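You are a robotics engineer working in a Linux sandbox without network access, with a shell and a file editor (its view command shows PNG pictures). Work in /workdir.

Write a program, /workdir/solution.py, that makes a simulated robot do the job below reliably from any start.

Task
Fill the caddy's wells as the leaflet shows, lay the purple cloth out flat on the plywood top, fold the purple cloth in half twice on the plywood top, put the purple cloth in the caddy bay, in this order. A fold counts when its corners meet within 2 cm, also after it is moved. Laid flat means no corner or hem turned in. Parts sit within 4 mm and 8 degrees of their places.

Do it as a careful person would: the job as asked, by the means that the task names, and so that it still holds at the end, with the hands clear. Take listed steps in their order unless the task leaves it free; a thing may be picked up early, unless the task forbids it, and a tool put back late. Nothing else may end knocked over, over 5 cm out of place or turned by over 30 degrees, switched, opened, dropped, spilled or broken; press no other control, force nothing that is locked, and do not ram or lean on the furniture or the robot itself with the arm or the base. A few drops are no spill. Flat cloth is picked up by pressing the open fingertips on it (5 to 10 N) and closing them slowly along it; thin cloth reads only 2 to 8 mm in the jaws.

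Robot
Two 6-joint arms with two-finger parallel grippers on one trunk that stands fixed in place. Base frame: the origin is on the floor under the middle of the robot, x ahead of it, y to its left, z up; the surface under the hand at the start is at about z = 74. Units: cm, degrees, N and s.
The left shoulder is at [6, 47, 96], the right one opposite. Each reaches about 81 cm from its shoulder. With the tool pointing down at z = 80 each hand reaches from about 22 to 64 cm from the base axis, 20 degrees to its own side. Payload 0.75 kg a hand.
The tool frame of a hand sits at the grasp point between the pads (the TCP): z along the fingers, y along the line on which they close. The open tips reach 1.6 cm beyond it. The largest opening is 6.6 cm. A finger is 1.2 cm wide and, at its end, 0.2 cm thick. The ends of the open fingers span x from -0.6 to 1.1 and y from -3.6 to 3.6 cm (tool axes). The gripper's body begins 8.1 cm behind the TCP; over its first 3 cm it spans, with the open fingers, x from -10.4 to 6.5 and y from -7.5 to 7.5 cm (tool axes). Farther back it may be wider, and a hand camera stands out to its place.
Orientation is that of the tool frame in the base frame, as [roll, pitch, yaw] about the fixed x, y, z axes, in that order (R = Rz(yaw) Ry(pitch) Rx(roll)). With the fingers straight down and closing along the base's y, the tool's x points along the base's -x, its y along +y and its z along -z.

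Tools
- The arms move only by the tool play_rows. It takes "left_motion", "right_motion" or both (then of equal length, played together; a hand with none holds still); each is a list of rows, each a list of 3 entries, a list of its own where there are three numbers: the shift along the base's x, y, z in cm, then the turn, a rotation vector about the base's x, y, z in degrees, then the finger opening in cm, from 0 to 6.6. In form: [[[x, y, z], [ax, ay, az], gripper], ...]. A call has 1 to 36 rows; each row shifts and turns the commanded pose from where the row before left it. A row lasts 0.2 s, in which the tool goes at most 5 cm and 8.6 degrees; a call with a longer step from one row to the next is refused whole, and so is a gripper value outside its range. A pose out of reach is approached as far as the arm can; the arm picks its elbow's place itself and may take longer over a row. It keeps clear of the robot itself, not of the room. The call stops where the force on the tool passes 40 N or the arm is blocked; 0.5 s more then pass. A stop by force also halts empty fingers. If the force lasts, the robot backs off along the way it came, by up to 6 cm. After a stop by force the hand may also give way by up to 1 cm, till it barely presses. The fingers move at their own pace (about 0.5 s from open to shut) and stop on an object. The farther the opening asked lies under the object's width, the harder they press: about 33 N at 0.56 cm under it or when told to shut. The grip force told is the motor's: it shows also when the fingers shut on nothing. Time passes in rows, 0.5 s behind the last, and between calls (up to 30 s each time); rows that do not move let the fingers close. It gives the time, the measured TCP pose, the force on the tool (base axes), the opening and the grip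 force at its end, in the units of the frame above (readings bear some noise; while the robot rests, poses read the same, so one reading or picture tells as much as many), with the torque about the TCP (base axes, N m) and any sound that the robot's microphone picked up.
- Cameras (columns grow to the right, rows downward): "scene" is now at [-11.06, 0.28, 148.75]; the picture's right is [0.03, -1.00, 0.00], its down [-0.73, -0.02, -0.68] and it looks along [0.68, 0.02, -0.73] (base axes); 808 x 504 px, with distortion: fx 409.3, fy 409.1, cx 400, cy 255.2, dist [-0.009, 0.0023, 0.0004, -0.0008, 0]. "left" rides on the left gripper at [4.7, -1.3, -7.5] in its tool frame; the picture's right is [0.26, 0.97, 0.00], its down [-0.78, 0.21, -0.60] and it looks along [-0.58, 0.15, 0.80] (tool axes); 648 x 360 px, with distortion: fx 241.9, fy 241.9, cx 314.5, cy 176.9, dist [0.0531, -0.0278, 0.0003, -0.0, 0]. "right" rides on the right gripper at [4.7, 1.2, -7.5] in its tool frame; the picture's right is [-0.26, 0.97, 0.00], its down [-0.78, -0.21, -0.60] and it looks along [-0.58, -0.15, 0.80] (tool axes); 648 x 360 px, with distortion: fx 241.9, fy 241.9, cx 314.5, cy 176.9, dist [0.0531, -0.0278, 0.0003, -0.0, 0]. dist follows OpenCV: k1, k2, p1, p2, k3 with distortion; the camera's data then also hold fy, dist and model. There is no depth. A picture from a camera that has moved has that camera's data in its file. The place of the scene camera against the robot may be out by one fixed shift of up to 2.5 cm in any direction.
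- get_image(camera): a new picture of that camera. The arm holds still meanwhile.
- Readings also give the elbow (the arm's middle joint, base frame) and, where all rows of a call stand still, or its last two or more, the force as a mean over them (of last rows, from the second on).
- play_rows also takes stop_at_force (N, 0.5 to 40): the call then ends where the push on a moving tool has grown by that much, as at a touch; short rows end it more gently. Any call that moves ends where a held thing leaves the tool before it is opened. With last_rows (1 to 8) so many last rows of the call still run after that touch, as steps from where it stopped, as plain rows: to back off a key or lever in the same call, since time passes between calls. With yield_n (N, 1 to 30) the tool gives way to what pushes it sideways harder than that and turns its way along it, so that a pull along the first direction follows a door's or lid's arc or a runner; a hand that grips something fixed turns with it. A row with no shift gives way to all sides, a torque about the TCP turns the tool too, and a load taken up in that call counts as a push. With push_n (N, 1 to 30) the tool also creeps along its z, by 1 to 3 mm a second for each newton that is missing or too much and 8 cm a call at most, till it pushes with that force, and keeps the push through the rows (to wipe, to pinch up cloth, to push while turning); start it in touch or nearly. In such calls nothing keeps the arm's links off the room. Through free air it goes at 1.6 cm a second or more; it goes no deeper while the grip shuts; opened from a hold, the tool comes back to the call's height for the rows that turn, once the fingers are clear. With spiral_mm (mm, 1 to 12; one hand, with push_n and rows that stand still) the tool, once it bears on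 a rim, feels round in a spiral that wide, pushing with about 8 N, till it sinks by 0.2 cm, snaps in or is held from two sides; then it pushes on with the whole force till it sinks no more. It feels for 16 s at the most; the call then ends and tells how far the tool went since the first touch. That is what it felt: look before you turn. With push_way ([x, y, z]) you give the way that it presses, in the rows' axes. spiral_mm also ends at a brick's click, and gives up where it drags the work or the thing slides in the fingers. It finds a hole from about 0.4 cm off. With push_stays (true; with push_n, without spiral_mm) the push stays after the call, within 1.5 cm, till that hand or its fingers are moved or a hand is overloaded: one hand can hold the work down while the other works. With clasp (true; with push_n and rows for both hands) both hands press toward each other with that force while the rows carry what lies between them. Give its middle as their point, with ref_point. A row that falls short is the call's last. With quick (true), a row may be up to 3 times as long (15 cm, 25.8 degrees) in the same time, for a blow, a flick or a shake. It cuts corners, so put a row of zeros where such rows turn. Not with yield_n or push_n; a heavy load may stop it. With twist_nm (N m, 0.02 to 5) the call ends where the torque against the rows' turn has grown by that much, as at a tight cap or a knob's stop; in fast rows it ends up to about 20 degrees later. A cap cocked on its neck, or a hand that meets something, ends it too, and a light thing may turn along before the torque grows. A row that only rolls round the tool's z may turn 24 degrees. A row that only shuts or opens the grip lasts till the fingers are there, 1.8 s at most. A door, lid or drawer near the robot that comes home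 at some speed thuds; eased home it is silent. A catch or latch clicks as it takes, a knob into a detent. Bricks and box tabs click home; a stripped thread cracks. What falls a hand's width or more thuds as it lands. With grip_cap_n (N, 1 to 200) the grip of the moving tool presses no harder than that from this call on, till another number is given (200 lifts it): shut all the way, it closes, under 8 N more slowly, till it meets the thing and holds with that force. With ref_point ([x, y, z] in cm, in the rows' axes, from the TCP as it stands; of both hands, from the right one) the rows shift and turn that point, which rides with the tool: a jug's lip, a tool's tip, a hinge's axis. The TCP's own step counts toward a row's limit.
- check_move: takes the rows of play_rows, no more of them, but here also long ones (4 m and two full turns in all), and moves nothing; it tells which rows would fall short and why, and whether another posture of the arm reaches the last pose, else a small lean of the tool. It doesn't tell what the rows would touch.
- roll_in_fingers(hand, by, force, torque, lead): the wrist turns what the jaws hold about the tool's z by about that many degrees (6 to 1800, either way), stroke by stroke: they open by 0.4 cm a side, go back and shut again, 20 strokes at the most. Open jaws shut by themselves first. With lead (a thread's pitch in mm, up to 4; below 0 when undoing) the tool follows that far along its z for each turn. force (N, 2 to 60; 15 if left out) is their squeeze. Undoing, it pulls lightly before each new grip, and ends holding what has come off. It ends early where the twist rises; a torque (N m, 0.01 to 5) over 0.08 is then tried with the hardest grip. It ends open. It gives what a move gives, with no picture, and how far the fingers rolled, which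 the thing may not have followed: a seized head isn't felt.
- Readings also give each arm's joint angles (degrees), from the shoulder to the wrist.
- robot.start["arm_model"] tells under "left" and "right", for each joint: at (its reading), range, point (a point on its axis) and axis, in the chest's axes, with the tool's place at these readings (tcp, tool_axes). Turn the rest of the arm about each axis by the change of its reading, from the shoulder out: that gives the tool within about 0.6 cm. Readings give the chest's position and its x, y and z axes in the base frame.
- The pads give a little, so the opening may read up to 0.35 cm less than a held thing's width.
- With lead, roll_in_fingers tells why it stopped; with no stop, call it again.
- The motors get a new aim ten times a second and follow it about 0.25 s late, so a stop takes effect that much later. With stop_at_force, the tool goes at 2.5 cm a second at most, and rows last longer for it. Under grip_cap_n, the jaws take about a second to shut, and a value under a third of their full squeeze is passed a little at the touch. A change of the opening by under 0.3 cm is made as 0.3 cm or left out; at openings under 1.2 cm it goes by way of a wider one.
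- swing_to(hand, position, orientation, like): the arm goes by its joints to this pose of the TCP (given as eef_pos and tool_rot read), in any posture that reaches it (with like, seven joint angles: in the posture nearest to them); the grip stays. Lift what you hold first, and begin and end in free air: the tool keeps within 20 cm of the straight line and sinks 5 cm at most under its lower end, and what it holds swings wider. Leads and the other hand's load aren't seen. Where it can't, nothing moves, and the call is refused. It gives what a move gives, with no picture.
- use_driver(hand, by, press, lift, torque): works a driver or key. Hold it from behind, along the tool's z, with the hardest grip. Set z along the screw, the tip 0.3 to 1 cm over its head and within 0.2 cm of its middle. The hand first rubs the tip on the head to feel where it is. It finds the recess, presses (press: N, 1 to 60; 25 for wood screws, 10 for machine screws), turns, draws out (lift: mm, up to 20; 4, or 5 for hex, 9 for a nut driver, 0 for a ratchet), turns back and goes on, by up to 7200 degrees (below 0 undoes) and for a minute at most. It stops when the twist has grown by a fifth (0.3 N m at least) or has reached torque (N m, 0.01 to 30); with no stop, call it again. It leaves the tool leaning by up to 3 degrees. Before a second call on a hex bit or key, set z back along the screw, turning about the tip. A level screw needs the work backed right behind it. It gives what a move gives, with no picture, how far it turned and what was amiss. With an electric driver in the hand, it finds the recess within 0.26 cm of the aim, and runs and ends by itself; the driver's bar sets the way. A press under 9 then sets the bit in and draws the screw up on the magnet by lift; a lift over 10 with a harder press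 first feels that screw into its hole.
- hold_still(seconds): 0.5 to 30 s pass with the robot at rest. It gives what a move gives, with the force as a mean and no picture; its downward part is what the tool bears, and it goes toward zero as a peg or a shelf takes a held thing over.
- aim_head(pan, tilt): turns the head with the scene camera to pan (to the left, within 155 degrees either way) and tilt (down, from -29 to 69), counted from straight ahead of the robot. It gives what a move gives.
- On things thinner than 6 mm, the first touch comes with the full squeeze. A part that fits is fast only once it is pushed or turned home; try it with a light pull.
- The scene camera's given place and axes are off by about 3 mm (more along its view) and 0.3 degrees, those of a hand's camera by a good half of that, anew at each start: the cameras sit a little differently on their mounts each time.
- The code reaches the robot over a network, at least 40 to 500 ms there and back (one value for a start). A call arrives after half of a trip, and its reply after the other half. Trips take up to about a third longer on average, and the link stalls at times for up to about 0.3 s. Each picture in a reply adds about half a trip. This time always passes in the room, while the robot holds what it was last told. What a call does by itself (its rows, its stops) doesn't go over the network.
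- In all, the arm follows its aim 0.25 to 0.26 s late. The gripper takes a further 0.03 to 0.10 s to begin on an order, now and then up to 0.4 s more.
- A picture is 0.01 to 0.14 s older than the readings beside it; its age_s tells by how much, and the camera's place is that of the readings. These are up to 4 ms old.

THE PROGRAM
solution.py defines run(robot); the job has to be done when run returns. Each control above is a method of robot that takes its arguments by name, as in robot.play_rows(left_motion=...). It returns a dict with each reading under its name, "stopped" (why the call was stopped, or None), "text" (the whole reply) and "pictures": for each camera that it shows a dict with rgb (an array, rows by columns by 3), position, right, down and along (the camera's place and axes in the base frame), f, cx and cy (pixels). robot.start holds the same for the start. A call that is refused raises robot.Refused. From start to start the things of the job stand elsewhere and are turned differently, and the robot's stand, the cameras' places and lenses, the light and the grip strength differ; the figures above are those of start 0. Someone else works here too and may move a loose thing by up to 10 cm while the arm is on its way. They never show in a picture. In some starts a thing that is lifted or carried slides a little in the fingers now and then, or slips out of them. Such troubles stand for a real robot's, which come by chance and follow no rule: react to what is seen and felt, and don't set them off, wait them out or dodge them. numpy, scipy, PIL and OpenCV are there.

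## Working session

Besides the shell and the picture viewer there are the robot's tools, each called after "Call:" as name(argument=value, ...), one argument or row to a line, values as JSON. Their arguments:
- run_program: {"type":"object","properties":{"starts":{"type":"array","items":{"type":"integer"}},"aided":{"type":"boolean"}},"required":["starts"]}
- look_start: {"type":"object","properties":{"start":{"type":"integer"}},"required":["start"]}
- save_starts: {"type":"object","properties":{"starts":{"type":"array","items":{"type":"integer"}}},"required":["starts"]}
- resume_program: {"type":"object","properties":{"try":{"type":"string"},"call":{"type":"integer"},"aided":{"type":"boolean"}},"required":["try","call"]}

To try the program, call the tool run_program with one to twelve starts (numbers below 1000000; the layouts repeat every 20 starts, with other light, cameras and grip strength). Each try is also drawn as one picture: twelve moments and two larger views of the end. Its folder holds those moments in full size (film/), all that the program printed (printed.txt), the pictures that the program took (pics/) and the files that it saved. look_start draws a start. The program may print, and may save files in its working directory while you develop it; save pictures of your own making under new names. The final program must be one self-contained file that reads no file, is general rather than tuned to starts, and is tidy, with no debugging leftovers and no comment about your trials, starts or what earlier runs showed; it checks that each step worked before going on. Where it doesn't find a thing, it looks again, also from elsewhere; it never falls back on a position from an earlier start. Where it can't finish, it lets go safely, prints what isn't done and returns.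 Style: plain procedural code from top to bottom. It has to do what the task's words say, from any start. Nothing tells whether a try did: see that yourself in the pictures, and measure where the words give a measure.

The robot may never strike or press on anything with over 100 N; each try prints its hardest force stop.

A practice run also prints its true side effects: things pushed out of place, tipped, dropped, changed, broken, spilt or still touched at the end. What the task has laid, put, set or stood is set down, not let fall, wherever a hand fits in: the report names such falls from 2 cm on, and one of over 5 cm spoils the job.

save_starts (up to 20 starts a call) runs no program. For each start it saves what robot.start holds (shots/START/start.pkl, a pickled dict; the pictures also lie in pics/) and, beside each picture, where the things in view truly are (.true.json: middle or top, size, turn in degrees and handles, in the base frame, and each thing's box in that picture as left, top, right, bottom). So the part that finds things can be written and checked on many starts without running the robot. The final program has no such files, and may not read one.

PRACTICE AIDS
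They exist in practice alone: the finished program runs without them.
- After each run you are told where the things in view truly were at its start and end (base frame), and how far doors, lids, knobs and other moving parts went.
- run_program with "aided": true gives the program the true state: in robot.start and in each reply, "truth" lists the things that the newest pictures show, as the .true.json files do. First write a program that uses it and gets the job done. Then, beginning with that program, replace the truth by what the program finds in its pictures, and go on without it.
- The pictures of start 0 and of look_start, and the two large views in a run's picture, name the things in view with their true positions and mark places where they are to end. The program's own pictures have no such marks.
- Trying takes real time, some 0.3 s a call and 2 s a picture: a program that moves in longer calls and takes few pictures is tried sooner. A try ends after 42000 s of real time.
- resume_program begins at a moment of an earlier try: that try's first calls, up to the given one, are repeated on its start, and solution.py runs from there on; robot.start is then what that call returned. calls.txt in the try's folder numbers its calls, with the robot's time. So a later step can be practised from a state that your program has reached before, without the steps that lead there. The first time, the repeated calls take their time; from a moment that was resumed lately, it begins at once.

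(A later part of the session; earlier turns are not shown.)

```bash
cd /workdir && cat src/packet.py src/fold.py
```

```text
# -------------------------------------- the second fold, and into the bay

# All layers of a folded cloth are held only by their faces, where they stand out over the top's left edge.
HEM_OVERHANG, JAWS_OUT, FACE_LEAN = 2.0, 0.25, 75
# The way of the fingertips in the second fold: as shares of their reach from its line, along and up, and the tool's lean.
TURNING = ((0.8, 0.27, 50), (0.5, 0.55, 25), (0.0, 0.82, -5), (-0.5, 0.62, -35), (-0.88, 0.28, -45))


def folded_box(outline):
    """Middle, yaw (within 45 degrees) and the sides along x and y of the rectangle that fits the outline."""
    yaw = wrap(cv2.minAreaRect(outline.astype(np.float32))[2], 90)
    low, high = np.percentile(turned(outline, -yaw), [4, 96], axis=0)
    return turned((low + high) / 2, yaw), yaw, high - low


def fitted_box(points, box):
    """The box made to fit these points of its rim; a side that they don't show stays where it is."""
    middle, yaw, size = box

    def misses(values, scale):
        local = turned(points - middle, -yaw - values[4])
        gaps = np.c_[values[:2] - local, local - values[2:4]]
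        ranked = np.sort(gaps, 1)
        return np.r_[ranked[:, 3] * (ranked[:, 2] < -1.0), 0.3 * scale * (values - np.r_[-size / 2, size / 2, 0])]

    values = np.r_[-size / 2, size / 2, 0]
    for scale in (1.0, 0.3):
        values = least_squares(misses, values, args=(scale,), loss="cauchy", f_scale=scale).x
    return middle + turned((values[:2] + values[2:4]) / 2, yaw + values[4]), yaw + values[4], values[2:4] - values[:2]


def edge_in_hand(job, cam, middle):
    """The y of the top's left edge, as this picture shows it to both sides of the folded cloth."""
    expected, offsets = left_edge(job, middle[0]), np.arange(-3, 3.01, 0.1)
    pixels = project(cam, lattice(middle[0] + np.r_[-13:-9.5:0.3, 9.5:16:0.3], expected + offsets, [job["table"]])).reshape(-1, len(offsets), 2)
    pixels = pixels[visible(cam, pixels).all(1)]
    if len(pixels) < 8:
        return expected
    woodiness = np.median(sample(tints(cam, 0), pixels) @ unit(WOOD_TINT), 0)
    fall = -ndimage.gaussian_filter1d(woodiness, 2, order=1)[10:-10]
    note("edge", offsets[10 + np.argmax(fall)], fall.max(), len(pixels))
    return expected + offsets[10 + np.argmax(fall)] * (fall.max() > 0.012)


def box_from_above(job, box, azimuth=0):
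    """The folded cloth as the left hand's camera sees it: its box, the points of its rim, and the picture."""
    outline, seen, cam = close_outline(job, "left", box[0] - [0.5, 0], 33, tool_rot(azimuth))
    if seen.sum() < 60:
        return None, outline, cam
    if seen.mean() > 0.9:
        box = folded_box(outline)
    box = fitted_box(outline[seen], box)
    note("box", box, seen.mean())
    return box, outline[seen], cam


def hang_over_edge(job, box, quarters, overhang, tolerance):
    """Turn the folded cloth by so many quarter turns and push its left end over the top's edge. Gives its box there and the edge's y, or None."""
    length, x = box[2][1], max(box[0][0], 35.0, near_edge(job) + 10)
    edge = left_edge(job, x)
    for turns_left in [*range(quarters, 0, -1), 0, 0, 0, 0]:
        middle, yaw, size = box
        swing, end = 100 * (turns_left > 0), np.array([x, edge + overhang - 7 - 6 * turns_left])
        shove(job, middle + turned([0, length / 2 - 7], yaw + swing), yaw, swing - yaw, end)
        box, _, cam = box_from_above(job, (end + [0, 7 - length / 2], 0.0, size))
        if box is None:
            return None
        middle, yaw, size = box
        if turns_left:
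            _gaps(job, "turned")  # DEV
            continue
        box = (middle + turned([0, (length - size[1]) / 2], yaw), yaw, np.array([size[0], length]))
        edge = edge_in_hand(job, cam, middle)
        note("overhang", box[0][1] + length / 2 - edge, yaw, "seen", middle[1] + size[1] / 2 - edge); _gaps(job, "shoved")
        if abs(box[0][1] + length / 2 - edge - overhang) < tolerance and abs(yaw) < 4:
            return box, edge
    return None


def face_pose(job, xy, height, yaw, lean, slant):
    """The pose with the fingertips at this place, pointing down and to the right by lean and away from the robot by slant."""
    rot = rot_z(yaw) @ rot_x(-lean) @ tool_rot(0, slant)
    return at_height(xy, job["table"] + height) - rot @ TIP, rot


def below_rim(job, spot, gap, height, yaw, lean, slant):
    """The pose with the lower of the open fingertips this far outside the top's edge, and this high."""
    pos, rot = face_pose(job, spot + [0, gap + 0.5 * abs(math.sin(math.radians(slant)))], height, yaw, lean, slant)
    return pos - rot[:, 1] * PINCH_OPENING / 2, rot


def grip_faces(job, spot, *attitude):
    """Shut the left hand on the cloth that stands out at this spot of the edge, the lower finger rising along the top's side."""
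    cross_to(job, "left", below_rim(job, spot, 4, 2.5, *attitude), PINCH_OPENING)
    move(job, "left", [below_rim(job, spot, 4, -2.3, *attitude)], step=2.5)
    arrive(job, {"left": below_rim(job, spot, 1.2, -2.3, *attitude)}, 0.25, 2, step=1.5)
    low = below_rim(job, spot, JAWS_OUT, -1.9, *attitude)
    move(job, "left", [low], step=0.6, rest=1)
    _flaps(job, "open", ["left"], attitude[0], True)  # DEV
    drift = face_pose(job, spot + [0, JAWS_OUT], 0.4, *attitude)[0] - low[0]
    play(job, "left", [(drift / 5, np.zeros(3), grip) for grip in (5.0, 4.0, 3.0, 2.0, 1.0)] + still_rows(0, 2), grip_cap_n=200)
    _flaps(job, "shut", ["left"], attitude[0], True)  # DEV
    return THINNEST_HOLD < job["left"]["opening"] < 2.0


def easiest(job, choices, poses_of):
    """The choice whose poses are least awkward for the left hand; each choice begins with its own cost."""
    costs = [choice[0] + sum(max(awkwardness(job, "left", pose, 1.0) - 5, 0) for pose in poses_of(*choice[1:])) for choice in choices]
    note("easiest", min(costs), choices[int(np.argmin(costs))])
    return choices[int(np.argmin(costs))][1:]


def release_faces(job, way):
    """Open the fingers a little and draw them off the cloth along way, level at first."""
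    set_grip(job, "left", job["left"]["opening"] + 1.3)
    pose = aimed_pose(job, "left")
    move(job, "left", [(pose[0] + at_height(way * far, high), pose[1]) for far, high in ((1.5, 0.5), (3.0, 2.5), (3.0, 8))], step=1.5)


def fold_again(job, box):
    """Turn the strip's left half over onto its right half. Gives the box where it should then lie, or None."""
    placed = hang_over_edge(job, box, 0, HEM_OVERHANG, 0.35)
    if placed is None:
        return None
    (middle, yaw, size), edge = placed
    along, line = direction(yaw + 90), middle + turned([job["v"]["across2"], 0], yaw)
    spot = line + along * (edge - line[1]) / along[1]
    lean, slant = easiest(job, [(0.3 * abs(lean - FACE_LEAN) + 0.1 * slant, lean, slant) for lean in range(45, 81, 5) for slant in (0, 10, 20)],
                          lambda lean, slant: [below_rim(job, spot, 4, -2.3, yaw, lean, slant)])
    held = grip_faces(job, spot, yaw, lean, slant)
    if held:
        tips = fingertips(job, "left")[:2]
        reach = (tips - middle) @ along
        line = tips - reach * along
        path = [face_pose(job, line + along * far * reach, high * reach, yaw, tip, slant) for far, high, tip in TURNING]
        held = carry(job, {"left": path}, step=2.2)
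        last = face_pose(job, line - along * (reach + job["v"]["bias2"]), 1.5, yaw, TURNING[-1][2], slant)
        arrive(job, {"left": last}, 0.25, 2, step=1.5)
        _flaps(job, "laid 2", ["left"], yaw, True)  # DEV
    release_faces(job, -along if held else along)
    return (middle - along * HALF / 2, yaw, np.array([size[0], HALF])) if held else None


def bay_middle(job):
    return caddy_point(job["caddy"], (BAY_END + WALL - CADDY_HALF[0]) / 2, 0, 0)[:2]


def leaning_pose(job, xy, height, yaw, lean, slant):
    """A face pose that leans more where the arm's reach demands it."""
    poses = [face_pose(job, xy, height, yaw, more, slant) for more in range(lean, 88, 3)]
    return max(poses, key=lambda pose: min(joint_margin(joints_at(job, "left", *pose)), 1))


def bay_path(job, grip, short, slant):
    """The poses in which the hanging cloth is set down at the bay's right side and laid back; grip is where it is held, from its middle."""
    yaw, hanging = job["caddy"]["yaw"], HALF / 2 + grip[1] - 0.5
    end = bay_middle(job) + turned(grip + [0, short - 1.0], yaw)
    stops = ((12, hanging + 5.5, 12), (12, hanging + 1.2, 12), (7, hanging - 1.5, 20), (3.5, hanging - 4.5, 28), (1, 4.5, 36), (0, 2.0, 42))
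    return [leaning_pose(job, end - direction(yaw + 90) * far, high, yaw, lean, slant) for far, high, lean in stops]


def put_in_bay(job, box):
    """Take the folded cloth by its open end and lay it in the bay. Gives whether the hand held it to the end."""
    placed = hang_over_edge(job, box, 2, HEM_OVERHANG + 0.2, 0.4)
    if placed is None:
        return False
    (middle, yaw, size), edge = placed
    along, line = direction(yaw + 90), middle + turned([job["v"]["across3"], 0], yaw)
    spot = line + along * (edge - line[1]) / along[1]
    grip = turned(spot - middle, -yaw) + [0, JAWS_OUT]
    choices = [(0.1 * abs(slant) + 3 * short + 0.1 * math.degrees(math.asin(-bay_path(job, grip, short, slant)[1][1][1, 2])), short, slant)
               for short in (0, 1, 2, 3) for slant in range(-20, 41, 10)]
    short, slant = easiest(job, choices, lambda *choice: bay_path(job, grip, *choice) + [below_rim(job, spot, 4, -2.3, yaw, 50, choice[1])])
    lean, = easiest(job, [(0.3 * abs(lean - FACE_LEAN), lean) for lean in range(45, 81, 5)],
                    lambda lean: [below_rim(job, spot, 4, -2.3, yaw, lean, slant)])
    held = grip_faces(job, spot, yaw, lean, slant)
    if held:
        path = [face_pose(job, spot - along * far, high, yaw, lean, slant) for far, high, lean in ((1.5, 5, 45), (6, 11.5, 22), (12, 18, 12))]
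        laying = bay_path(job, grip, short, slant)
        halfway = leaning_pose(job, np.mean([path[-1][0], laying[0][0]], 0)[:2], 18, yaw, 12, slant)
        held = carry(job, {"left": path + [halfway, laying[0]]}, step=3, rest=2)
        _flaps(job, "hung 3", ["left"], 0, True)  # DEV
        held = held and carry(job, {"left": laying[1:3]}, step=1.4, rest=1)
        _flaps(job, "landed 3", ["left"], 0, True)  # DEV
        held = held and carry(job, {"left": laying[3:]}, step=1.6, rest=2)
        _flaps(job, "laid 3", ["left"], 0, True)  # DEV
    release_faces(job, 0.6 * along)
    return held


# --------------------------------------------------------- folding the cloth

# A cloth pinched on its line of symmetry hangs folded in half, and stays so when it is drawn out along the top.
HALF = CLOTH_SIDE / 2
SIDES = {"left": 1, "right": -1}
# The way of the fingertips in such a lay: how far short of its end, and how high.
LAYING = ((22, 15), (20, 10.5), (13, 7.5), (3.5, 3.4), (1.0, 2.2), (0, 1.0))


def hem_pinches(job, middle, yaw):
    """For each hand the cost and the orientation of a pinch at the middle of the hem on its side."""
    return {hand: pinch_rot(job, hand, middle + direction(yaw + 90) * side * (HALF - 1.5), yaw + 90, (0, -8, 8, -16))
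            for hand, side in SIDES.items()}


def place_cost(job, middle, yaw):
    corners = np.c_[box_corners(middle, yaw, (CLOTH_SIDE, CLOTH_SIDE)), [job["table"]] * 4]
    hem = np.linspace(corners[2], corners[3], 12)
    return (sum(cost for cost, _ in hem_pinches(job, middle, yaw).values()) + 0.3 * abs(yaw)
            + 3 * max(0, near_edge(job) - corners[:, 0].min()) ** 2 + 0.5 * max(0, job["top"][:, 0].min() + 1 - corners[:, 0].min())
            + 20 * max(0, 1 - caddy_distance(job, hem).min()))


def folding_place(job):
    """The middle and yaw at which the flat cloth is best reached by both hands, with a little room for error, and its cost."""
    first = np.array([near_edge(job) - 1, caddy_point(job["caddy"], 0, CADDY_HALF[1], 0)[1]]) + HALF
    costs = {(x, y): place_cost(job, first + (x, y), 0) for x in range(-1, 11) for y in range(1, 8)}
    spots = [(np.mean([costs[x + dx, y + dy] for dx in (-1, 0, 1) for dy in (-1, 0, 1)]), x, y) for x in range(10) for y in range(2, 7)]
    _, x, y = min(spots)
    return first + (x, y), 0.0, costs[x, y]


def ready_to_fold(job, middle, yaw, goal):
    cost = place_cost(job, middle, yaw)
    note("place", middle - goal[0], yaw, cost, goal[2])
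    return cost < goal[2] + 9


def edge_along(points, axis, expected, across, span):
    """Where on an axis an edge lies, read within span of a place across it, from the points nearest to that; nan if it isn't seen."""
    off = np.abs(points[:, 1 - axis] - across)
    near = np.flatnonzero((np.abs(points[:, axis] - expected) < 2.0) & (off < span))
    return np.median(points[near[np.argsort(off[near])[:32]], axis]) if len(near) >= 8 else np.nan


def hem_middle(job, hand, middle, yaw, rot):
    """The place for this hand's pinch, between the near and the far hem as its own camera sees them; None if it doesn't."""
    side = SIDES[hand]
    outline, seen, _ = close_outline(job, hand, middle + direction(yaw + 90) * (1.5 + side * 11.5), 28, rot)
    points = turned(outline[seen] - middle, -yaw)
    near, far = (edge_along(points, 0, end * (HALF - 0.3), side * 12, 16) for end in (-1, 1))
    hems = np.array([edge_along(points, 1, side * HALF, end * 6, 6) for end in (-1, 1)])
    note("hem", hand, near, far, hems, "width", far - near)
    if not (np.isfinite(far - near) and np.isfinite(hems).any()):
        return None
    return middle + turned([(near + far) / 2 + job["v"]["bias1"], np.nanmean(hems) - side * (job["v"]["inset1"] + 1.2 * abs(rot[2, 0]))], yaw)


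def uneven(job, hand, yaw):
    """By how much the far corner lies farther from this hand's pinch than the near one; 0 if they aren't both in view."""
    outline, seen, _ = outline_in_hand(job, hand)
    points = turned(outline - fingertips(job, hand)[:2], -yaw) * [1, SIDES[hand]]
    corners = [np.argmax(points @ [end, 0.5] - 99 * (points[:, 1] < -4)) for end in (-1, 1)] if seen.any() else []
    note("uneven", hand, [(points[k].round(2).tolist(), bool(seen[k])) for k in corners])
    return points[corners, 0].sum() if corners and seen[corners].all() else 0.0


def pinch_hems(job, middle, yaw, rots):
    """Pinch the middles of the left and the right hem, anew if the cloth gathers unevenly. Gives the two places, or None."""
    for tries_left in (2, 1, 0):
        spots = {hand: hem_middle(job, hand, middle, yaw, rots[hand]) for hand in ("right", "left")}
        if any(spot is None for spot in spots.values()):
            return None
        _spots(job, spots)  # DEV
        poses = {hand: tip_pose(job, spots[hand], 0, rots[hand]) for hand in HANDS}
        touch_down(job, poses, PINCH_OPENING, 0.12)
        held = gather(job, HANDS, job["v"]["force1"])
        _flaps(job, "gathered 1", HANDS, yaw)  # DEV
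        spots = {hand: (spots[hand] + fingertips(job, hand)[:2]) / 2 for hand in HANDS}
        held = held and carry(job, {hand: [tip_pose(job, spots[hand], 3.5, rots[hand])] for hand in HANDS}, step=2, rest=2)
        _flaps(job, "tent 1", HANDS, yaw)  # DEV
        if held and max(abs(uneven(job, hand, yaw)) for hand in HANDS) < (job["v"]["even"] if tries_left else np.inf):
            return spots
        move_together(job, {hand: [raised(pose, 0.2)] for hand, pose in poses.items()}, step=1.5)
        stroke(job, HANDS, 10, FULL_OPEN)
        move_together(job, {hand: [raised(pose, 2), raised(backed(pose, 2), 4)] for hand, pose in poses.items()}, step=2)
        _flaps(job, "spread 1", HANDS, yaw)  # DEV
    return None


def fold_once(job, middle, yaw):
    """Fold the flat cloth in half with both hands. Gives whether they held it to the end."""
    rots = {hand: rot for hand, (_, rot) in hem_pinches(job, middle, yaw).items()}
    spots = pinch_hems(job, middle, yaw, rots)
    held = spots is not None
    if held:
        line = spots["left"] - spots["right"]
        centre, half = (spots["left"] + spots["right"]) / 2, np.linalg.norm(line) / 2 + 0.15
        end = np.array([max(NEAREST_X + 2.5 + abs(rots["right"][2, 0]), near_edge(job) + 2.5), centre[1] + 1])
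        stops = [(centre, heading(line), 15)] + [(end + [short, 0], 90, height) for short, height in LAYING]
        paths = {hand: [reaching_pose(job, hand, xy + side * half * direction(along), height, rot_z(along - heading(line)) @ rots[hand])
                        for xy, along, height in stops] for hand, side in SIDES.items()}
        held = carry(job, {hand: path[:3] for hand, path in paths.items()}, step=2.8, rest=1)
        _flaps(job, "hang 1", HANDS, 0)  # DEV
        held = held and carry(job, {hand: path[3:] for hand, path in paths.items()}, step=2.2, rest=1)
        _flaps(job, "laid 1", HANDS, 0)  # DEV
        let_go(job, HANDS, 0.8 * direction(180), 2.0)
    park(job, "right")
    return held
```

```bash
cd /workdir && cat src/touch.py src/flatten.py
```

```text
# ------------------------------------------------------ touching the cloth

THINNEST_HOLD, NEAREST_X, PINCH_OPENING, SHOVE_OPENING = 0.08, 27.0, 6.0, 4.0
DOWNWARD = [0, 0, -1]


def fingertips(job, hand):
    pos, rot = tool_pose(job, hand)
    return pos + rot @ TIP


def holds_cloth(job, hands):
    return all(job[hand]["opening"] > THINNEST_HOLD for hand in hands)


def tip_pose(job, xy, height, rot):
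    """The pose with the fingertips' lower edge at this height over the top."""
    return at_height(xy, job["table"] + height + 0.5 * abs(rot[2, 0])) - rot @ TIP, rot


def reaching_pose(job, hand, xy, height, rot):
    """The same, with the tool leaning to or from the shoulder as far as the arm's reach demands."""
    axis = np.cross(at_height(unit(xy - SHOULDER[hand][:2]), 0), UP)
    best = (-np.inf,)
    for lean in sorted(range(-30, 88, 3), key=abs):
        pose = tip_pose(job, xy, height, rot_vec(axis * lean) @ rot)
        best = max(best, (joint_margin(joints_at(job, hand, *pose)), pose), key=lambda choice: choice[0])
        if best[0] > 1:
            break
    return best[1]


def awkwardness(job, hand, pose, opening):
    """Grows as a pose on the top gets near the joints' bounds, or the hand near anything but the cloth."""
    q = joints_at(job, hand, *pose)
    if joint_margin(q) < -2:
        return 200 - joint_margin(q)
    points = pose[0] + hand_points(opening) @ pose[1].T
    body = points[-len(BODY_POINTS):]
    room = min(clearance(job, points).min(), caddy_distance(job, points).min(),
               np.maximum(body[:, 2] - job["table"], -inside_top(job, body)).min() - 1)
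    return (0.03 * abs(q[5]) + 15 * max(0, 0.5 - joint_margin(q)) + 60 * max(0, 0.8 - room)
            + 4 * max(0, PLATFORM[1][0] - points[:, 0].min()))


def pinch_rot(job, hand, xy, azimuth, swings=(0,)):
    """The cost and the orientation of the best pinch at xy; it raises a ridge along azimuth, or one of the swings from it."""
    best = (np.inf,)
    for cost, swing, tilt in sorted((0.6 * abs(wrap(swing, 180)) + 0.5 * abs(tilt), swing, tilt)
                                    for swing in swings for tilt in range(-32, 41, 4)):
        if cost < best[0]:
            rot = tool_rot(azimuth + swing, tilt)
            best = min(best, (cost + awkwardness(job, hand, tip_pose(job, xy, 0, rot), FULL_OPEN), rot), key=lambda choice: choice[0])
    return best


def touch_down(job, poses, opening, tolerance):
    """Lower the open fingertips to just over these poses, again and again until they are true along their line of closing."""
    move_together(job, {hand: [raised(backed(pose, 2), 3)] for hand, pose in poses.items()}, dict.fromkeys(poses, opening), rest=1)
    aims = dict(poses)
    for _ in range(4):
        move_together(job, {hand: [raised(pose, 2), raised(pose, 0.6)] for hand, pose in aims.items()}, step=1.5, rest=2)
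        misses = {hand: tool_pose(job, hand)[0] - pose[0] for hand, pose in poses.items()}
        note("touch", [miss.round(2).tolist() for miss in misses.values()])
        if all(abs(misses[hand] @ pose[1][:, 1]) < tolerance and np.linalg.norm(misses[hand][:2]) < 4 * tolerance for hand, pose in poses.items()):
            break
        aims = {hand: (pos - 0.8 * misses[hand] * [1, 1, 0], rot) for hand, (pos, rot) in aims.items()}


def stroke(job, hands, force, goal):
    """Press the fingertips on the cloth and open or close them slowly along it."""
    opening = job[hands[0]]["grip"]
    grips = [opening] * (1 + force // 4) + list(np.linspace(opening, goal, 2 + int(abs(opening - goal)))) + [goal]
    rows = [(np.zeros(3), np.zeros(3), grip) for grip in grips]
    play_together(job, dict.fromkeys(hands, rows), push_n=force, push_way=DOWNWARD, grip_cap_n=200)


def gather(job, hands, force):
    """Pinch up the cloth between the open fingertips. Gives whether they hold it."""
    stroke(job, hands, force, 0.0)
    if any(job[hand]["opening"] > 1.5 for hand in hands):
        play_together(job, dict.fromkeys(hands, still_rows(0, 2)))
    note("gathered", [(fingertips(job, h).round(2).tolist(), job[h]["opening"], job[h]["force"].tolist()) for h in hands])
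    return holds_cloth(job, hands)


def carry(job, paths, **options):
    """Move hands that hold the cloth, going on where only a part of it has slid out. Gives whether they still hold it."""
    for _ in range(4):
        if not move_together(job, paths, **options) or not holds_cloth(job, paths):
            break
        hand = next(iter(paths))
        places = np.array([pos for pos, _ in paths[hand]])
        far = np.linalg.norm(places - tool_pose(job, hand)[0], axis=1)
        near = int(np.argmin(far))
        passed = near + 1 < len(far) and far[near + 1] < np.linalg.norm(places[near + 1] - places[near])
        paths = {hand: path[near + passed:] for hand, path in paths.items()}
    note("carried", [(fingertips(job, h).round(1).tolist(), job[h]["opening"]) for h in paths])
    return holds_cloth(job, paths)


def let_go(job, hands, way, opening):
    """Open the fingers a little and draw them off the cloth, upward and along way."""
    play_together(job, {hand: still_rows(opening, 2) for hand in hands})
    poses = {hand: aimed_pose(job, hand) for hand in hands}
    paths = {hand: [reaching_pose(job, hand, (pos + rot @ TIP)[:2] + way * far, (pos + rot @ TIP)[2] - job["table"] + high, rot)
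                    for far, high in ((0.5, 2.2), (1.5, 5), (1.5, 10))] for hand, (pos, rot) in poses.items()}
    if move_together(job, paths, step=2.5):
        move_together(job, {hand: path[-1:] for hand, path in paths.items()}, step=2.5)


def slide(job, start, end):
    """Press the left hand's shut fingers on the cloth at start and draw it along the top to end."""
    places = np.linspace(start, end, 4)
    paths = [[reaching_pose(job, "left", xy, 0.1, tool_rot(azimuth)) for xy in places] for azimuth in range(-120, 121, 30)]
    path = min(paths, key=lambda poses: sum(awkwardness(job, "left", pose, 0) for pose in poses))
    cross_to(job, "left", reaching_pose(job, "left", start, 7, path[0][1]), 0)
    move(job, "left", [raised(path[0], 2.5), path[0]], step=2.5)
    move(job, "left", [path[0]] * 2 + path, step=2.8, rest=1, push_n=6, push_way=DOWNWARD)
    note("slid", fingertips(job, "left") - at_height(end, job["table"]))
    pos, rot = aimed_pose(job, "left")
    move(job, "left", [reaching_pose(job, "left", (pos + rot @ TIP)[:2], height, rot) for height in (3, 9)])


def shove(job, start, yaw, swing, end, back=0.0):
    """Press the left hand's open fingertips on the cloth at start, turn it by swing and push it to end, and then back by so much."""
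    azimuths = [yaw + 90 + flip + np.linspace(0, swing, 2 + int(abs(swing) / 40)) for flip in (0, -180)]
    paths = [[tip_pose(job, start, 0.3, tool_rot(azimuth)) for azimuth in turn] + [tip_pose(job, end, 0.3, tool_rot(turn[-1]))]
             for turn in azimuths]
    path = min(paths, key=lambda poses: sum(awkwardness(job, "left", pose, SHOVE_OPENING) for pose in poses))
    pressing = {"step": 2.2, "turn": 8.3, "rest": 2, "push_n": 12, "push_way": DOWNWARD}
    cross_to(job, "left", raised(path[0], 6), SHOVE_OPENING)
    move(job, "left", [raised(path[0], 2.5), path[0]], step=2.5, rest=1)
    goal = fingertips(job, "left")[:2] + end - start
    move(job, "left", [path[0]] * 3 + path, **pressing)
    short = at_height(goal - fingertips(job, "left")[:2], 0)
    if abs(short[1]) > 0.2:
        pos, rot = aimed_pose(job, "left")
        move(job, "left", [(pos + short, rot)], **pressing)
    note("shoved", short, goal - fingertips(job, "left")[:2], vec_rot(tool_pose(job, "left")[1] @ path[-1][1].T))
    if back:
        _flaps(job, "over", ["left"], 0, True)  # DEV
        pos, rot = aimed_pose(job, "left")
        move(job, "left", [(pos - [0, back, 0], rot)], **pressing)
    pose = aimed_pose(job, "left")
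    move(job, "left", [raised(pose, 3), raised(pose, 8)])


# ------------------------------------------------- laying the cloth out flat

# Drawn along the top, the cloth rolls off the flaps that lie under its trailing side by this share of the way.
UNROLLING = 0.38
HOLD_INSET, ROOM_SIZE = 2.5, (100, 130)
ROOM_CORNER = np.array([0.0, -30.0])


def as_complex(points):
    return np.asarray(points, float) @ [1, 1j]


def room_maps(job, in_view=True):
    """Over a grid of the top: by how much each place is out of bounds for the cloth, and for the fingers that draw it."""
    points = lattice(range(ROOM_SIZE[0]), range(ROOM_SIZE[1]), [0]) + at_height(ROOM_CORNER, job["table"])
    hidden = 0 if in_view else job["top"][:, 0].min() + 2.5 - near_edge(job)
    edge, leaflet = inside_top(job, points + [hidden, 0, 0]), leaflet_distance(job, points)
    caddy = box_distance(caddy_local(job, points)[:, :2], -np.array(CADDY_HALF), CADDY_HALF)
    reach = np.linalg.norm((points - SHOULDER["left"])[:, :2], axis=1)
    parts = box_distance(caddy_local(job, points)[:, :2], (BAY_END, -CADDY_HALF[1]), CADDY_HALF)
    for_cloth = np.max([0.5 - edge, 1.5 - caddy, 2.5 - leaflet], 0)
    for_fingers = np.max([4.5 - edge, 4 - caddy, 7 - parts, 7 - leaflet, reach - 65, 25 - reach, NEAREST_X - points[:, 0]], 0)
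    return [np.maximum(excess, 0).reshape(ROOM_SIZE) for excess in (for_cloth, for_fingers)]


def excess_at(room, places):
    x, y = places.real - ROOM_CORNER[0] + 0.5, places.imag - ROOM_CORNER[1] + 0.5
    return room[np.clip(x.astype(int), 0, ROOM_SIZE[0] - 1), np.clip(y.astype(int), 0, ROOM_SIZE[1] - 1)]


def holds_on(outline):
    """Places near the cloth's rim for a finger, and for every fifth degree sixteen of them that would push little cloth ahead."""
    places = outline - HOLD_INSET * normals_of(outline, 8)
    places = np.vstack([places[::3]] + [tip["xy"] + direction(tip["inward"]) * HOLD_INSET / math.sin(math.radians(max(tip["angle"], 50) / 2))
                                        for tip in tips_of(outline) for _ in range(3)])
    places = places[depths_in(outline, places) > HOLD_INSET - 0.5]
    ways = np.array([direction(way) for way in range(0, 360, 5)])
    ahead = depths_in(outline[::4], (places[:, None] + 7.5 * ways).reshape(-1, 2)).reshape(-1, len(ways))
    pushed = ndimage.maximum_filter1d(ahead, 17, mode="wrap")
    table = []
    for way, excess in zip(ways, pushed.T):
        fit = np.flatnonzero(excess <= max(0, excess.min()))
        fit = fit[np.argsort(places[fit] @ turned(way, 90))]
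        table.append(fit[np.linspace(0, len(fit) - 1, 16).round().astype(int)])
    return places, np.array(table)


def cloth_model(job, outline, was_flat, within=1.2):
    """The cloth as the planner sees it: rim points with their normals and what they lack, and holds, all from its middle.

    The robot's platform hides the near strip of the top; a cloth that was flat is taken to be so there."""
    seen = (outline[:, 0] > PLATFORM[1][0] + 6) | (inside_top(job, outline) > 1.2)
    squares = squares_for(outline, seen)
    lacks = np.array([ndimage.uniform_filter1d(lacks_of(outline, *square), 3, mode="wrap") for square in squares])
    lack = np.where(lacks.max(0) > np.where(seen, within, 12 if was_flat else 2), lacks.max(0), 0)
    if not lack.any():
        corners = box_corners(*squares[0], (CLOTH_SIDE, CLOTH_SIDE))
        outline = np.linspace(corners, np.roll(corners, -1, 0), 120, endpoint=False, axis=1).reshape(-1, 2)
        lack, lacks = np.zeros(len(outline)), np.zeros((1, len(outline)))
    middle = middle_of(outline)
    rank = 10 * lack + np.linalg.norm(outline - middle, axis=1)
    picks = [group[np.argmax(rank[group])] for group in np.array_split(np.arange(len(outline)), 30)]
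    places, table = holds_on(outline)
    rim, normal, holds = as_complex(outline[picks] - middle), as_complex(normals_of(outline)[picks]), as_complex(places - middle)
    under = (rim - holds[:, None]) / normal
    over_flap = np.abs(under - np.clip(under.real, 0, lacks[0, picks])) < 1.8
    pinned = (over_flap & (lacks[0, picks] > 2)) @ ((normal[:, None] / normal).real > 0.7)
    return {"middle": as_complex(middle), "square": squares[0], "lacks": lack, "rim": rim, "normal": normal, "lack": lack[picks],
            "holds": holds, "table": table, "beside": np.argmin(np.abs(under), 1), "unrolling": UNROLLING * np.where(pinned, 0.3, 1),
            "spread": 11.5 * (area_of(outline) / CLOTH_SIDE ** 2) ** 0.25}


def tried_slides(cloth, rooms, goal, period, plans):
    """The cost of each plan of three slides (heading against the cloth, choice of hold, length), and each slide's ends and spin."""
    count = len(plans)
    middle, spin = np.full(count, cloth["middle"]), np.ones(count, complex)
    opened, cost, ends = np.zeros((count, len(cloth["rim"]))), np.zeros(count), []
    wanted = np.where(cloth["lack"] > 0, 1.2 * cloth["lack"] + 1.2, 0)
    for weight, (way, choice, length) in zip((1, 1, 2), plans.transpose(1, 2, 0)):
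        index = cloth["table"][np.round(way / 5).astype(int) % 72, np.clip(choice * 16, 0, 15).astype(int)]
        length = np.where(length > 2, length, 0)
        rim = cloth["rim"] + cloth["normal"] * np.minimum(opened, cloth["lack"])
        hold = cloth["holds"][index] + (rim - cloth["rim"])[np.arange(count), cloth["beside"][index]]
        pull, start = spin * np.exp(1j * np.radians(way)), middle + spin * hold
        off, first, travel = np.angle(spin * hold / pull), spin, 0
        for share in (1 / 3, 2 / 3, 1):
            before, facing = middle[:, None] + spin[:, None] * rim, spin[:, None] * cloth["normal"]
            swung = 2 * np.arctan(np.tan(off / 2) * np.exp(-share * length * np.abs(hold) / (np.abs(hold) ** 2 + cloth["spread"] ** 2)))
            finger, spin = start + pull * length * share, first * np.exp(1j * (swung - off))
            middle = finger - spin * hold
            after = middle[:, None] + spin[:, None] * rim
            travel = travel - ((after - before) * facing.conj()).real
            outside = excess_at(rooms[0], after).max(1)
            cost += 0.15 * outside + 0.15 * outside ** 2 + 10 * (length > 0) * excess_at(rooms[1], finger)
        opened += cloth["unrolling"][index] * np.maximum(travel - 3, 0)
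        left = np.sqrt(np.maximum(wanted - opened, 0)).sum(1)
        astray = (np.abs(middle + spin * (as_complex(cloth["square"][0]) - cloth["middle"]) - as_complex(goal[0]))
                  + 0.3 * np.abs(wrap(cloth["square"][1] + np.degrees(np.angle(spin)) - goal[1], period)))
        cost += (length > 0) * (0.5 + 0.02 * length + 10 * excess_at(rooms[1], start))
        cost += weight * (left + 0.02 * astray) if wanted.any() else astray * (0.1 if weight == 1 else 1.0)
        ends.append(np.c_[start, finger, spin])
    return cost + 1000 * (plans[:, 0, 2] <= 2), ends


def best_slide(job, cloth, goal, period=90):
    """Start, end and spin of the first slide of the best plan, which is bred from random ones."""
    rooms, chance = room_maps(job, cloth["lacks"].any()), np.random.default_rng(int(10 * job["time"]))
    plans = chance.random((15000, 3, 3)) * [360, 1, 40] - [0, 0, 4]
    plans[::2, 2, 2] = plans[::4, 1, 2] = 0
    for width in (1.0, 1.0, 0.7, 0.7, 0.5, 0.3, 0.2, 0.1):
        parents = plans[np.argsort(tried_slides(cloth, rooms, goal, period, plans)[0])[:int(30 + 400 * width)]]
        plans = parents[chance.integers(len(parents), size=5000)]
        plans += chance.normal(size=plans.shape) * [20, 0.25, 5] * width * (chance.random((5000, 3, 1)) < 0.7)
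        fresh = chance.random((5000, 3)) < 0.15 * width
        plans[fresh] = chance.random((fresh.sum(), 3)) * [360, 1, 40] - [0, 0, 4]
        plans = np.vstack([parents, plans])
    cost, ends = tried_slides(cloth, rooms, goal, period, plans)
    job["plan"] = [e[np.argmin(cost)] for e in ends]  # DEV
    note("plan", cost.min(), [e.round(0).tolist() for e in job["plan"]])
    start, end, spin = ends[0][np.argmin(cost)]
    return np.array([start.real, start.imag]), np.array([end.real, end.imag]), np.angle(spin, deg=True)


def closer_tip(job, tip):
    """The tip of the cloth as the left hand's camera sees it; None if there is none near its place."""
    rot = pinch_rot(job, "left", tip["xy"], tip["inward"], range(0, 360, 30))[1]
    outline, seen, _ = close_outline(job, "left", tip["xy"], 21, rot)
    tips = [(np.linalg.norm(near["xy"] - tip["xy"]) + abs(wrap(near["inward"] - tip["inward"])) / 20 + near["angle"] / 50, near)
            for near in (tips_of(outline, 3, 150) if seen.any() else []) if seen[near["index"]]]
    cost, near = min(tips, key=lambda choice: choice[0], default=(np.inf, None))
    note("closer", cost, near and near["xy"] - tip["xy"])
    return near if cost < 12 else None


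def pinch_tip(job, tip):
    """Pinch the cloth just inside a tip, wider and farther in each time. Gives the hand's orientation if it holds, else None."""
    inward = direction(tip["inward"])
    cost, rot = pinch_rot(job, "left", tip["xy"] + 3 * inward, tip["inward"], range(0, 360, 15))
    for opening in (4.6, 5.6, FULL_OPEN) if cost < 90 else ():
        pose = tip_pose(job, tip["xy"] + inward * (opening / 2 + 0.6), 0, rot)
        move(job, "left", [raised(pose, 4), raised(pose, 0.2)], opening, step=3)
        if gather(job, ["left"], 6):
            return rot
        move(job, "left", [raised(pose, 3)])
    move(job, "left", [raised(aimed_pose(job, "left"), 6)], FULL_OPEN)
    return None


def hang_and_lay(job, tip):
    """Lift the cloth by a tip till it hangs free, and draw it out on the top with its flaps underneath. Gives where the tip was left."""
    tip = closer_tip(job, tip)
    rot = None if tip is None else pinch_tip(job, tip)
    if rot is None:
        return None
    azimuth = wrap(180 + heading(-rot[:, 0]) - tip["inward"])
    way = direction(0 if abs(azimuth) <= 90 else 180)
    laying = tool_rot(wrap(azimuth, 180))
    middle = np.array([np.clip(job["top"][:, 0].min() + 24, 47, 53), job["top"][:, 1].max() - 15])
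    path = [reaching_pose(job, "left", fingertips(job, "left")[:2], 16, rot)]
    path += [reaching_pose(job, "left", middle + way * far, height, laying) for far, height in ((-23.5, 39), (-4.5, 21), (14.5, 3), (17.5, 1))]
    note("lay", way, middle, [round(joint_margin(joints_at(job, "left", *p))) for p in path])
    held = carry(job, {"left": path}, step=4.2)
    if held and job["v"]["spread"]:
        move(job, "left", [reaching_pose(job, "left", middle + way * 18, 0.2, laying)])
        stroke(job, ["left"], 6, job["v"]["spread"])
    let_go(job, ["left"], way, max(3.5, job["left"]["grip"]))
    return middle + 17.5 * way if held else None


def best_tip(job, outline, last, aside):
    """The tip to lift the cloth by: sharp, within reach, and far from where it was last held or else from its middle.

    With aside, it is the one farthest from the cloth's longest chord instead."""
    anchor = middle_of(outline) - 3 if last is None else last
    room, tips = room_maps(job)[1], tips_of(outline, bluntest=175)
    first = outline[np.argmax(np.linalg.norm(outline - middle_of(outline), axis=1))]
    across = turned(unit(outline[np.argmax(np.linalg.norm(outline - first, axis=1))] - first), 90)
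    return max(tips, key=lambda tip: (2 * abs((tip["xy"] - first) @ across) if aside else np.linalg.norm(tip["xy"] - anchor))
               - tip["angle"] / 20 - 3 * excess_at(room, as_complex([tip["xy"] + 3 * direction(tip["inward"])]))[0])


def tuck_of(outline, lacks, aim):
    """Of the stretches of the rim that are turned in, the one that faces most nearly toward aim: its heading, middle and width."""
    normals, ways = as_complex(normals_of(outline)), np.arange(0, 360, 3)
    shares = np.exp(-(wrap(np.angle(normals, deg=True) - ways[:, None]) / 15) ** 2) * lacks ** 2
    weights = shares.sum(1)
    peaks = np.flatnonzero((weights == ndimage.maximum_filter1d(weights, 15, mode="wrap")) & (weights > 0.4 * weights.max()))
    share = shares[peaks[np.argmin(np.abs(wrap(ways[peaks] - aim)))]]
    facing, middle = np.angle(share @ normals, deg=True), middle_of(outline)
    far = np.average(outline - middle, 0, share) @ direction(facing)
    return facing, middle + far * direction(facing), lacks[share > 0.2 * share.max()].max()


def open_over_edge(job, outline, aim):
    """Bring a tucked stretch of the rim to the top's left edge, let it drop open there, and draw the cloth back over the edge."""
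    x = max(near_edge(job) + 24, 46)
    goal = np.array([x, left_edge(job, x) - 5])
    for _ in range(7):
        cloth = cloth_model(job, outline, False, 0.8)
        if not cloth["lack"].any():
            return
        aim, place, width = tuck_of(outline, cloth["lacks"], aim)
        note("tuck", aim, place, width, "goal", goal)
        if abs(wrap(aim - 90)) < 22 and np.linalg.norm(place - goal) < 6.5:
            start = place - direction(aim) * (np.clip(width, 2, 5) + job["v"]["drop"] + 2.3)
            end = np.array([place[0], goal[1] + 5 - 2.3])
            shove(job, start, aim - 90, wrap(90 - aim), end, 4)
            opposite = end - [0, np.max((start - outline) @ direction(aim)) - 4]
            slide(job, opposite, opposite - [0, 20])
            return
        start, end, spin = best_slide(job, dict(cloth, lack=0 * cloth["lack"], square=(place, aim)), (goal, 90), 360)
        slide(job, start, end)
        aim, outline = aim + spin, look_at_cloth(job)
        if outline is None:
            return
        _see(job, area_of(outline) / 900, 0, -1)  # DEV


def iron_corner(job, corner, inward):
    """Pull out the creases at a corner: spread the fingertips on the cloth across it, and wipe its tip down. Gives whether it is in reach."""
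    spot = corner + 4.3 * direction(inward)
    cost, rot = pinch_rot(job, "left", spot, inward, (0, 180, -15, 15, 165, 195))
    note("iron", corner, inward, cost)
    if cost > 90 or excess_at(room_maps(job)[1], as_complex([spot]))[0] > 2:
        return False
    pose = tip_pose(job, spot, 0.2, rot)
    cross_to(job, "left", raised(pose, 7), 3.8)
    _flaps(job, "iron 0", ["left"], inward, True)  # DEV
    move(job, "left", [raised(pose, 2), pose], step=2.5)
    stroke(job, ["left"], 8, FULL_OPEN)
    move(job, "left", [raised(pose, 4)], step=2.5)
    _flaps(job, "iron 1", ["left"], inward, True)  # DEV
    wipe = [tip_pose(job, corner + far * direction(inward), height, rot) for far, height in ((4.3, 3), (3.8, 1.2), (1.6, 0.1))]
    move(job, "left", wipe[:1], 0, rest=2)
    move(job, "left", wipe[1:], step=1.2)
    play(job, "left", still_rows(0, 4), push_n=6, push_way=DOWNWARD)
    move(job, "left", [raised(wipe[-1], 3), raised(pose, 7)])
    _flaps(job, "iron 2", ["left"], inward, True)  # DEV
    return True


def creased_corner(outline, cloth):
    """The corner at which the cloth lacks a little, and the direction into the cloth from it; None if that isn't what it lacks."""
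    corners = box_corners(*cloth["square"], (CLOTH_SIDE - 0.6,) * 2)
    distances = np.linalg.norm(corners - outline[np.argmax(cloth["lacks"])], axis=1)
    corner = corners[np.argmin(distances)]
    return (corner, heading(cloth["square"][0] - corner)) if distances.min() < 7 and cloth["lacks"].max() < 2.0 else None


def lay_flat(job, goal):
    """Open the cloth out and bring it to where it can be folded. Gives its middle and yaw there, or None."""
    least, idle, lays, last, lack, cures = np.inf, 0, 0, None, np.inf, 0
    for _ in range(70):
        if job["time"] > DEV_LIMIT: return None  # DEV
        outline = look_at_cloth(job)
        if outline is None:
            return None
        share = area_of(outline) / CLOTH_SIDE ** 2
        span = 2 * cv2.minEnclosingCircle(outline.astype(np.float32))[1]
        _see(job, share, span, idle)  # DEV
        stuck = idle >= (2 if share < 0.55 else 4 if share < 0.7 else 7)
        if stuck or share < 0.28 or (0 <= lays < 3 and share < 0.55 and span < 37):
            last = hang_and_lay(job, best_tip(job, outline, last, stuck and share < 0.6))
            least, idle, lays, lack, cures = np.inf, 0, max(lays, 0) + 1, np.inf, 0
            continue
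        cloth = cloth_model(job, outline, lack == 0, min(1.1 + 0.12 * cures, 1.5))
        lack = np.sqrt(cloth["lack"]).sum()
        note("lack", lack, cloth["lack"].max(), cloth["square"])
        if lack == 0 and ready_to_fold(job, *cloth["square"], goal):
            return cloth["square"]
        idle = 0 if lack < (0.88 if share > 0.6 else 0.94) * least or lack == 0 else idle + 1
        least, lays, last = min(least, lack), -1, None
        if idle >= (1 if cures else 2) and share > 0.76 and cloth["lack"].max() < 6.5:
            corner = creased_corner(outline, cloth) if cures % 2 == 0 else None
            if not (corner and iron_corner(job, *corner)):
                open_over_edge(job, outline, -90 if cures else 90)
            cures += 1
        else:
            slide(job, *best_slide(job, cloth, goal)[:2])
    return None
```

```bash
cd /workdir && python3 - <<'E'
import re
p='src/packet.py'; s=open(p).read()
s=s.replace("(1, 4.5, 36), (0, 2.0, 42))","(1, 4.5 + 0.3 * short, 36), (0, 2.0 + 0.5 * short, 42))")
open(p,'w').write(s)
p='src/flatten.py'; s=open(p).read()
s=s.replace("min(1.1 + 0.12 * cures, 1.5)","min(1.1 + 0.12 * cures, 1.35)")
open(p,'w').write(s)
E
./mk.sh exp_k4.py && timeout 500 python3 fake4.py 6 | tail -5; tail -5 /tmp/log.txt
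```

```text
2832 solution.py
shove 11.0 None
shove 12.0 None
shove 9.0 None
put_in_bay 67.8 True
{('left', 'things'): (2.1, [29.0, 27.0, 77.0]), ('left', 'caddy'): (0.5, [38.0, -12.0, 78.0]), ('left', 'margin'): (0.5, [37.0, -23.0, 88.0]), ('right', 'things'): (2.1, [30.0, -1.0, 77.0]), ('right', 'caddy'): (5.1, [42.0, -2.0, 76.0]), ('right', 'margin'): (3.7, [43.0, -1.0, 83.0])}
[177 374 18] carried [([37.2, -12.6, 77.0], 0.2)]
[179 374 18] FLAPS laid 3 left tip [37.2, -12.6, 77.0] hold 0.2 A[0.4, 22.1, 0.0] B[7.5, 14.8, 0.0] C[-0.5, 19.6, 3.2] D[12.5, 32.1, 0.0] top 79.6
[183 381 18] box (array([ 39.13825885, -19.35482884]), np.float64(0.7917575627297528), array([14.96182493, 15.01881346])) 1.0
[183 381 18] BAY True (array([ 39.13825885, -19.35482884]), np.float64(0.7917575627297528), array([14.96182493, 15.01881346])) [39.14, -19.31]
[183 381 18] GAPS bay [10.2, 18.3, 15.7, 9.9, 4.2, 18.0] [[37.6, 9.5, 74.1], [44.7, 2.2, 74.1], [36.7, 7.0, 77.3], [49.7, 19.5, 74.1]] top 79.6
```

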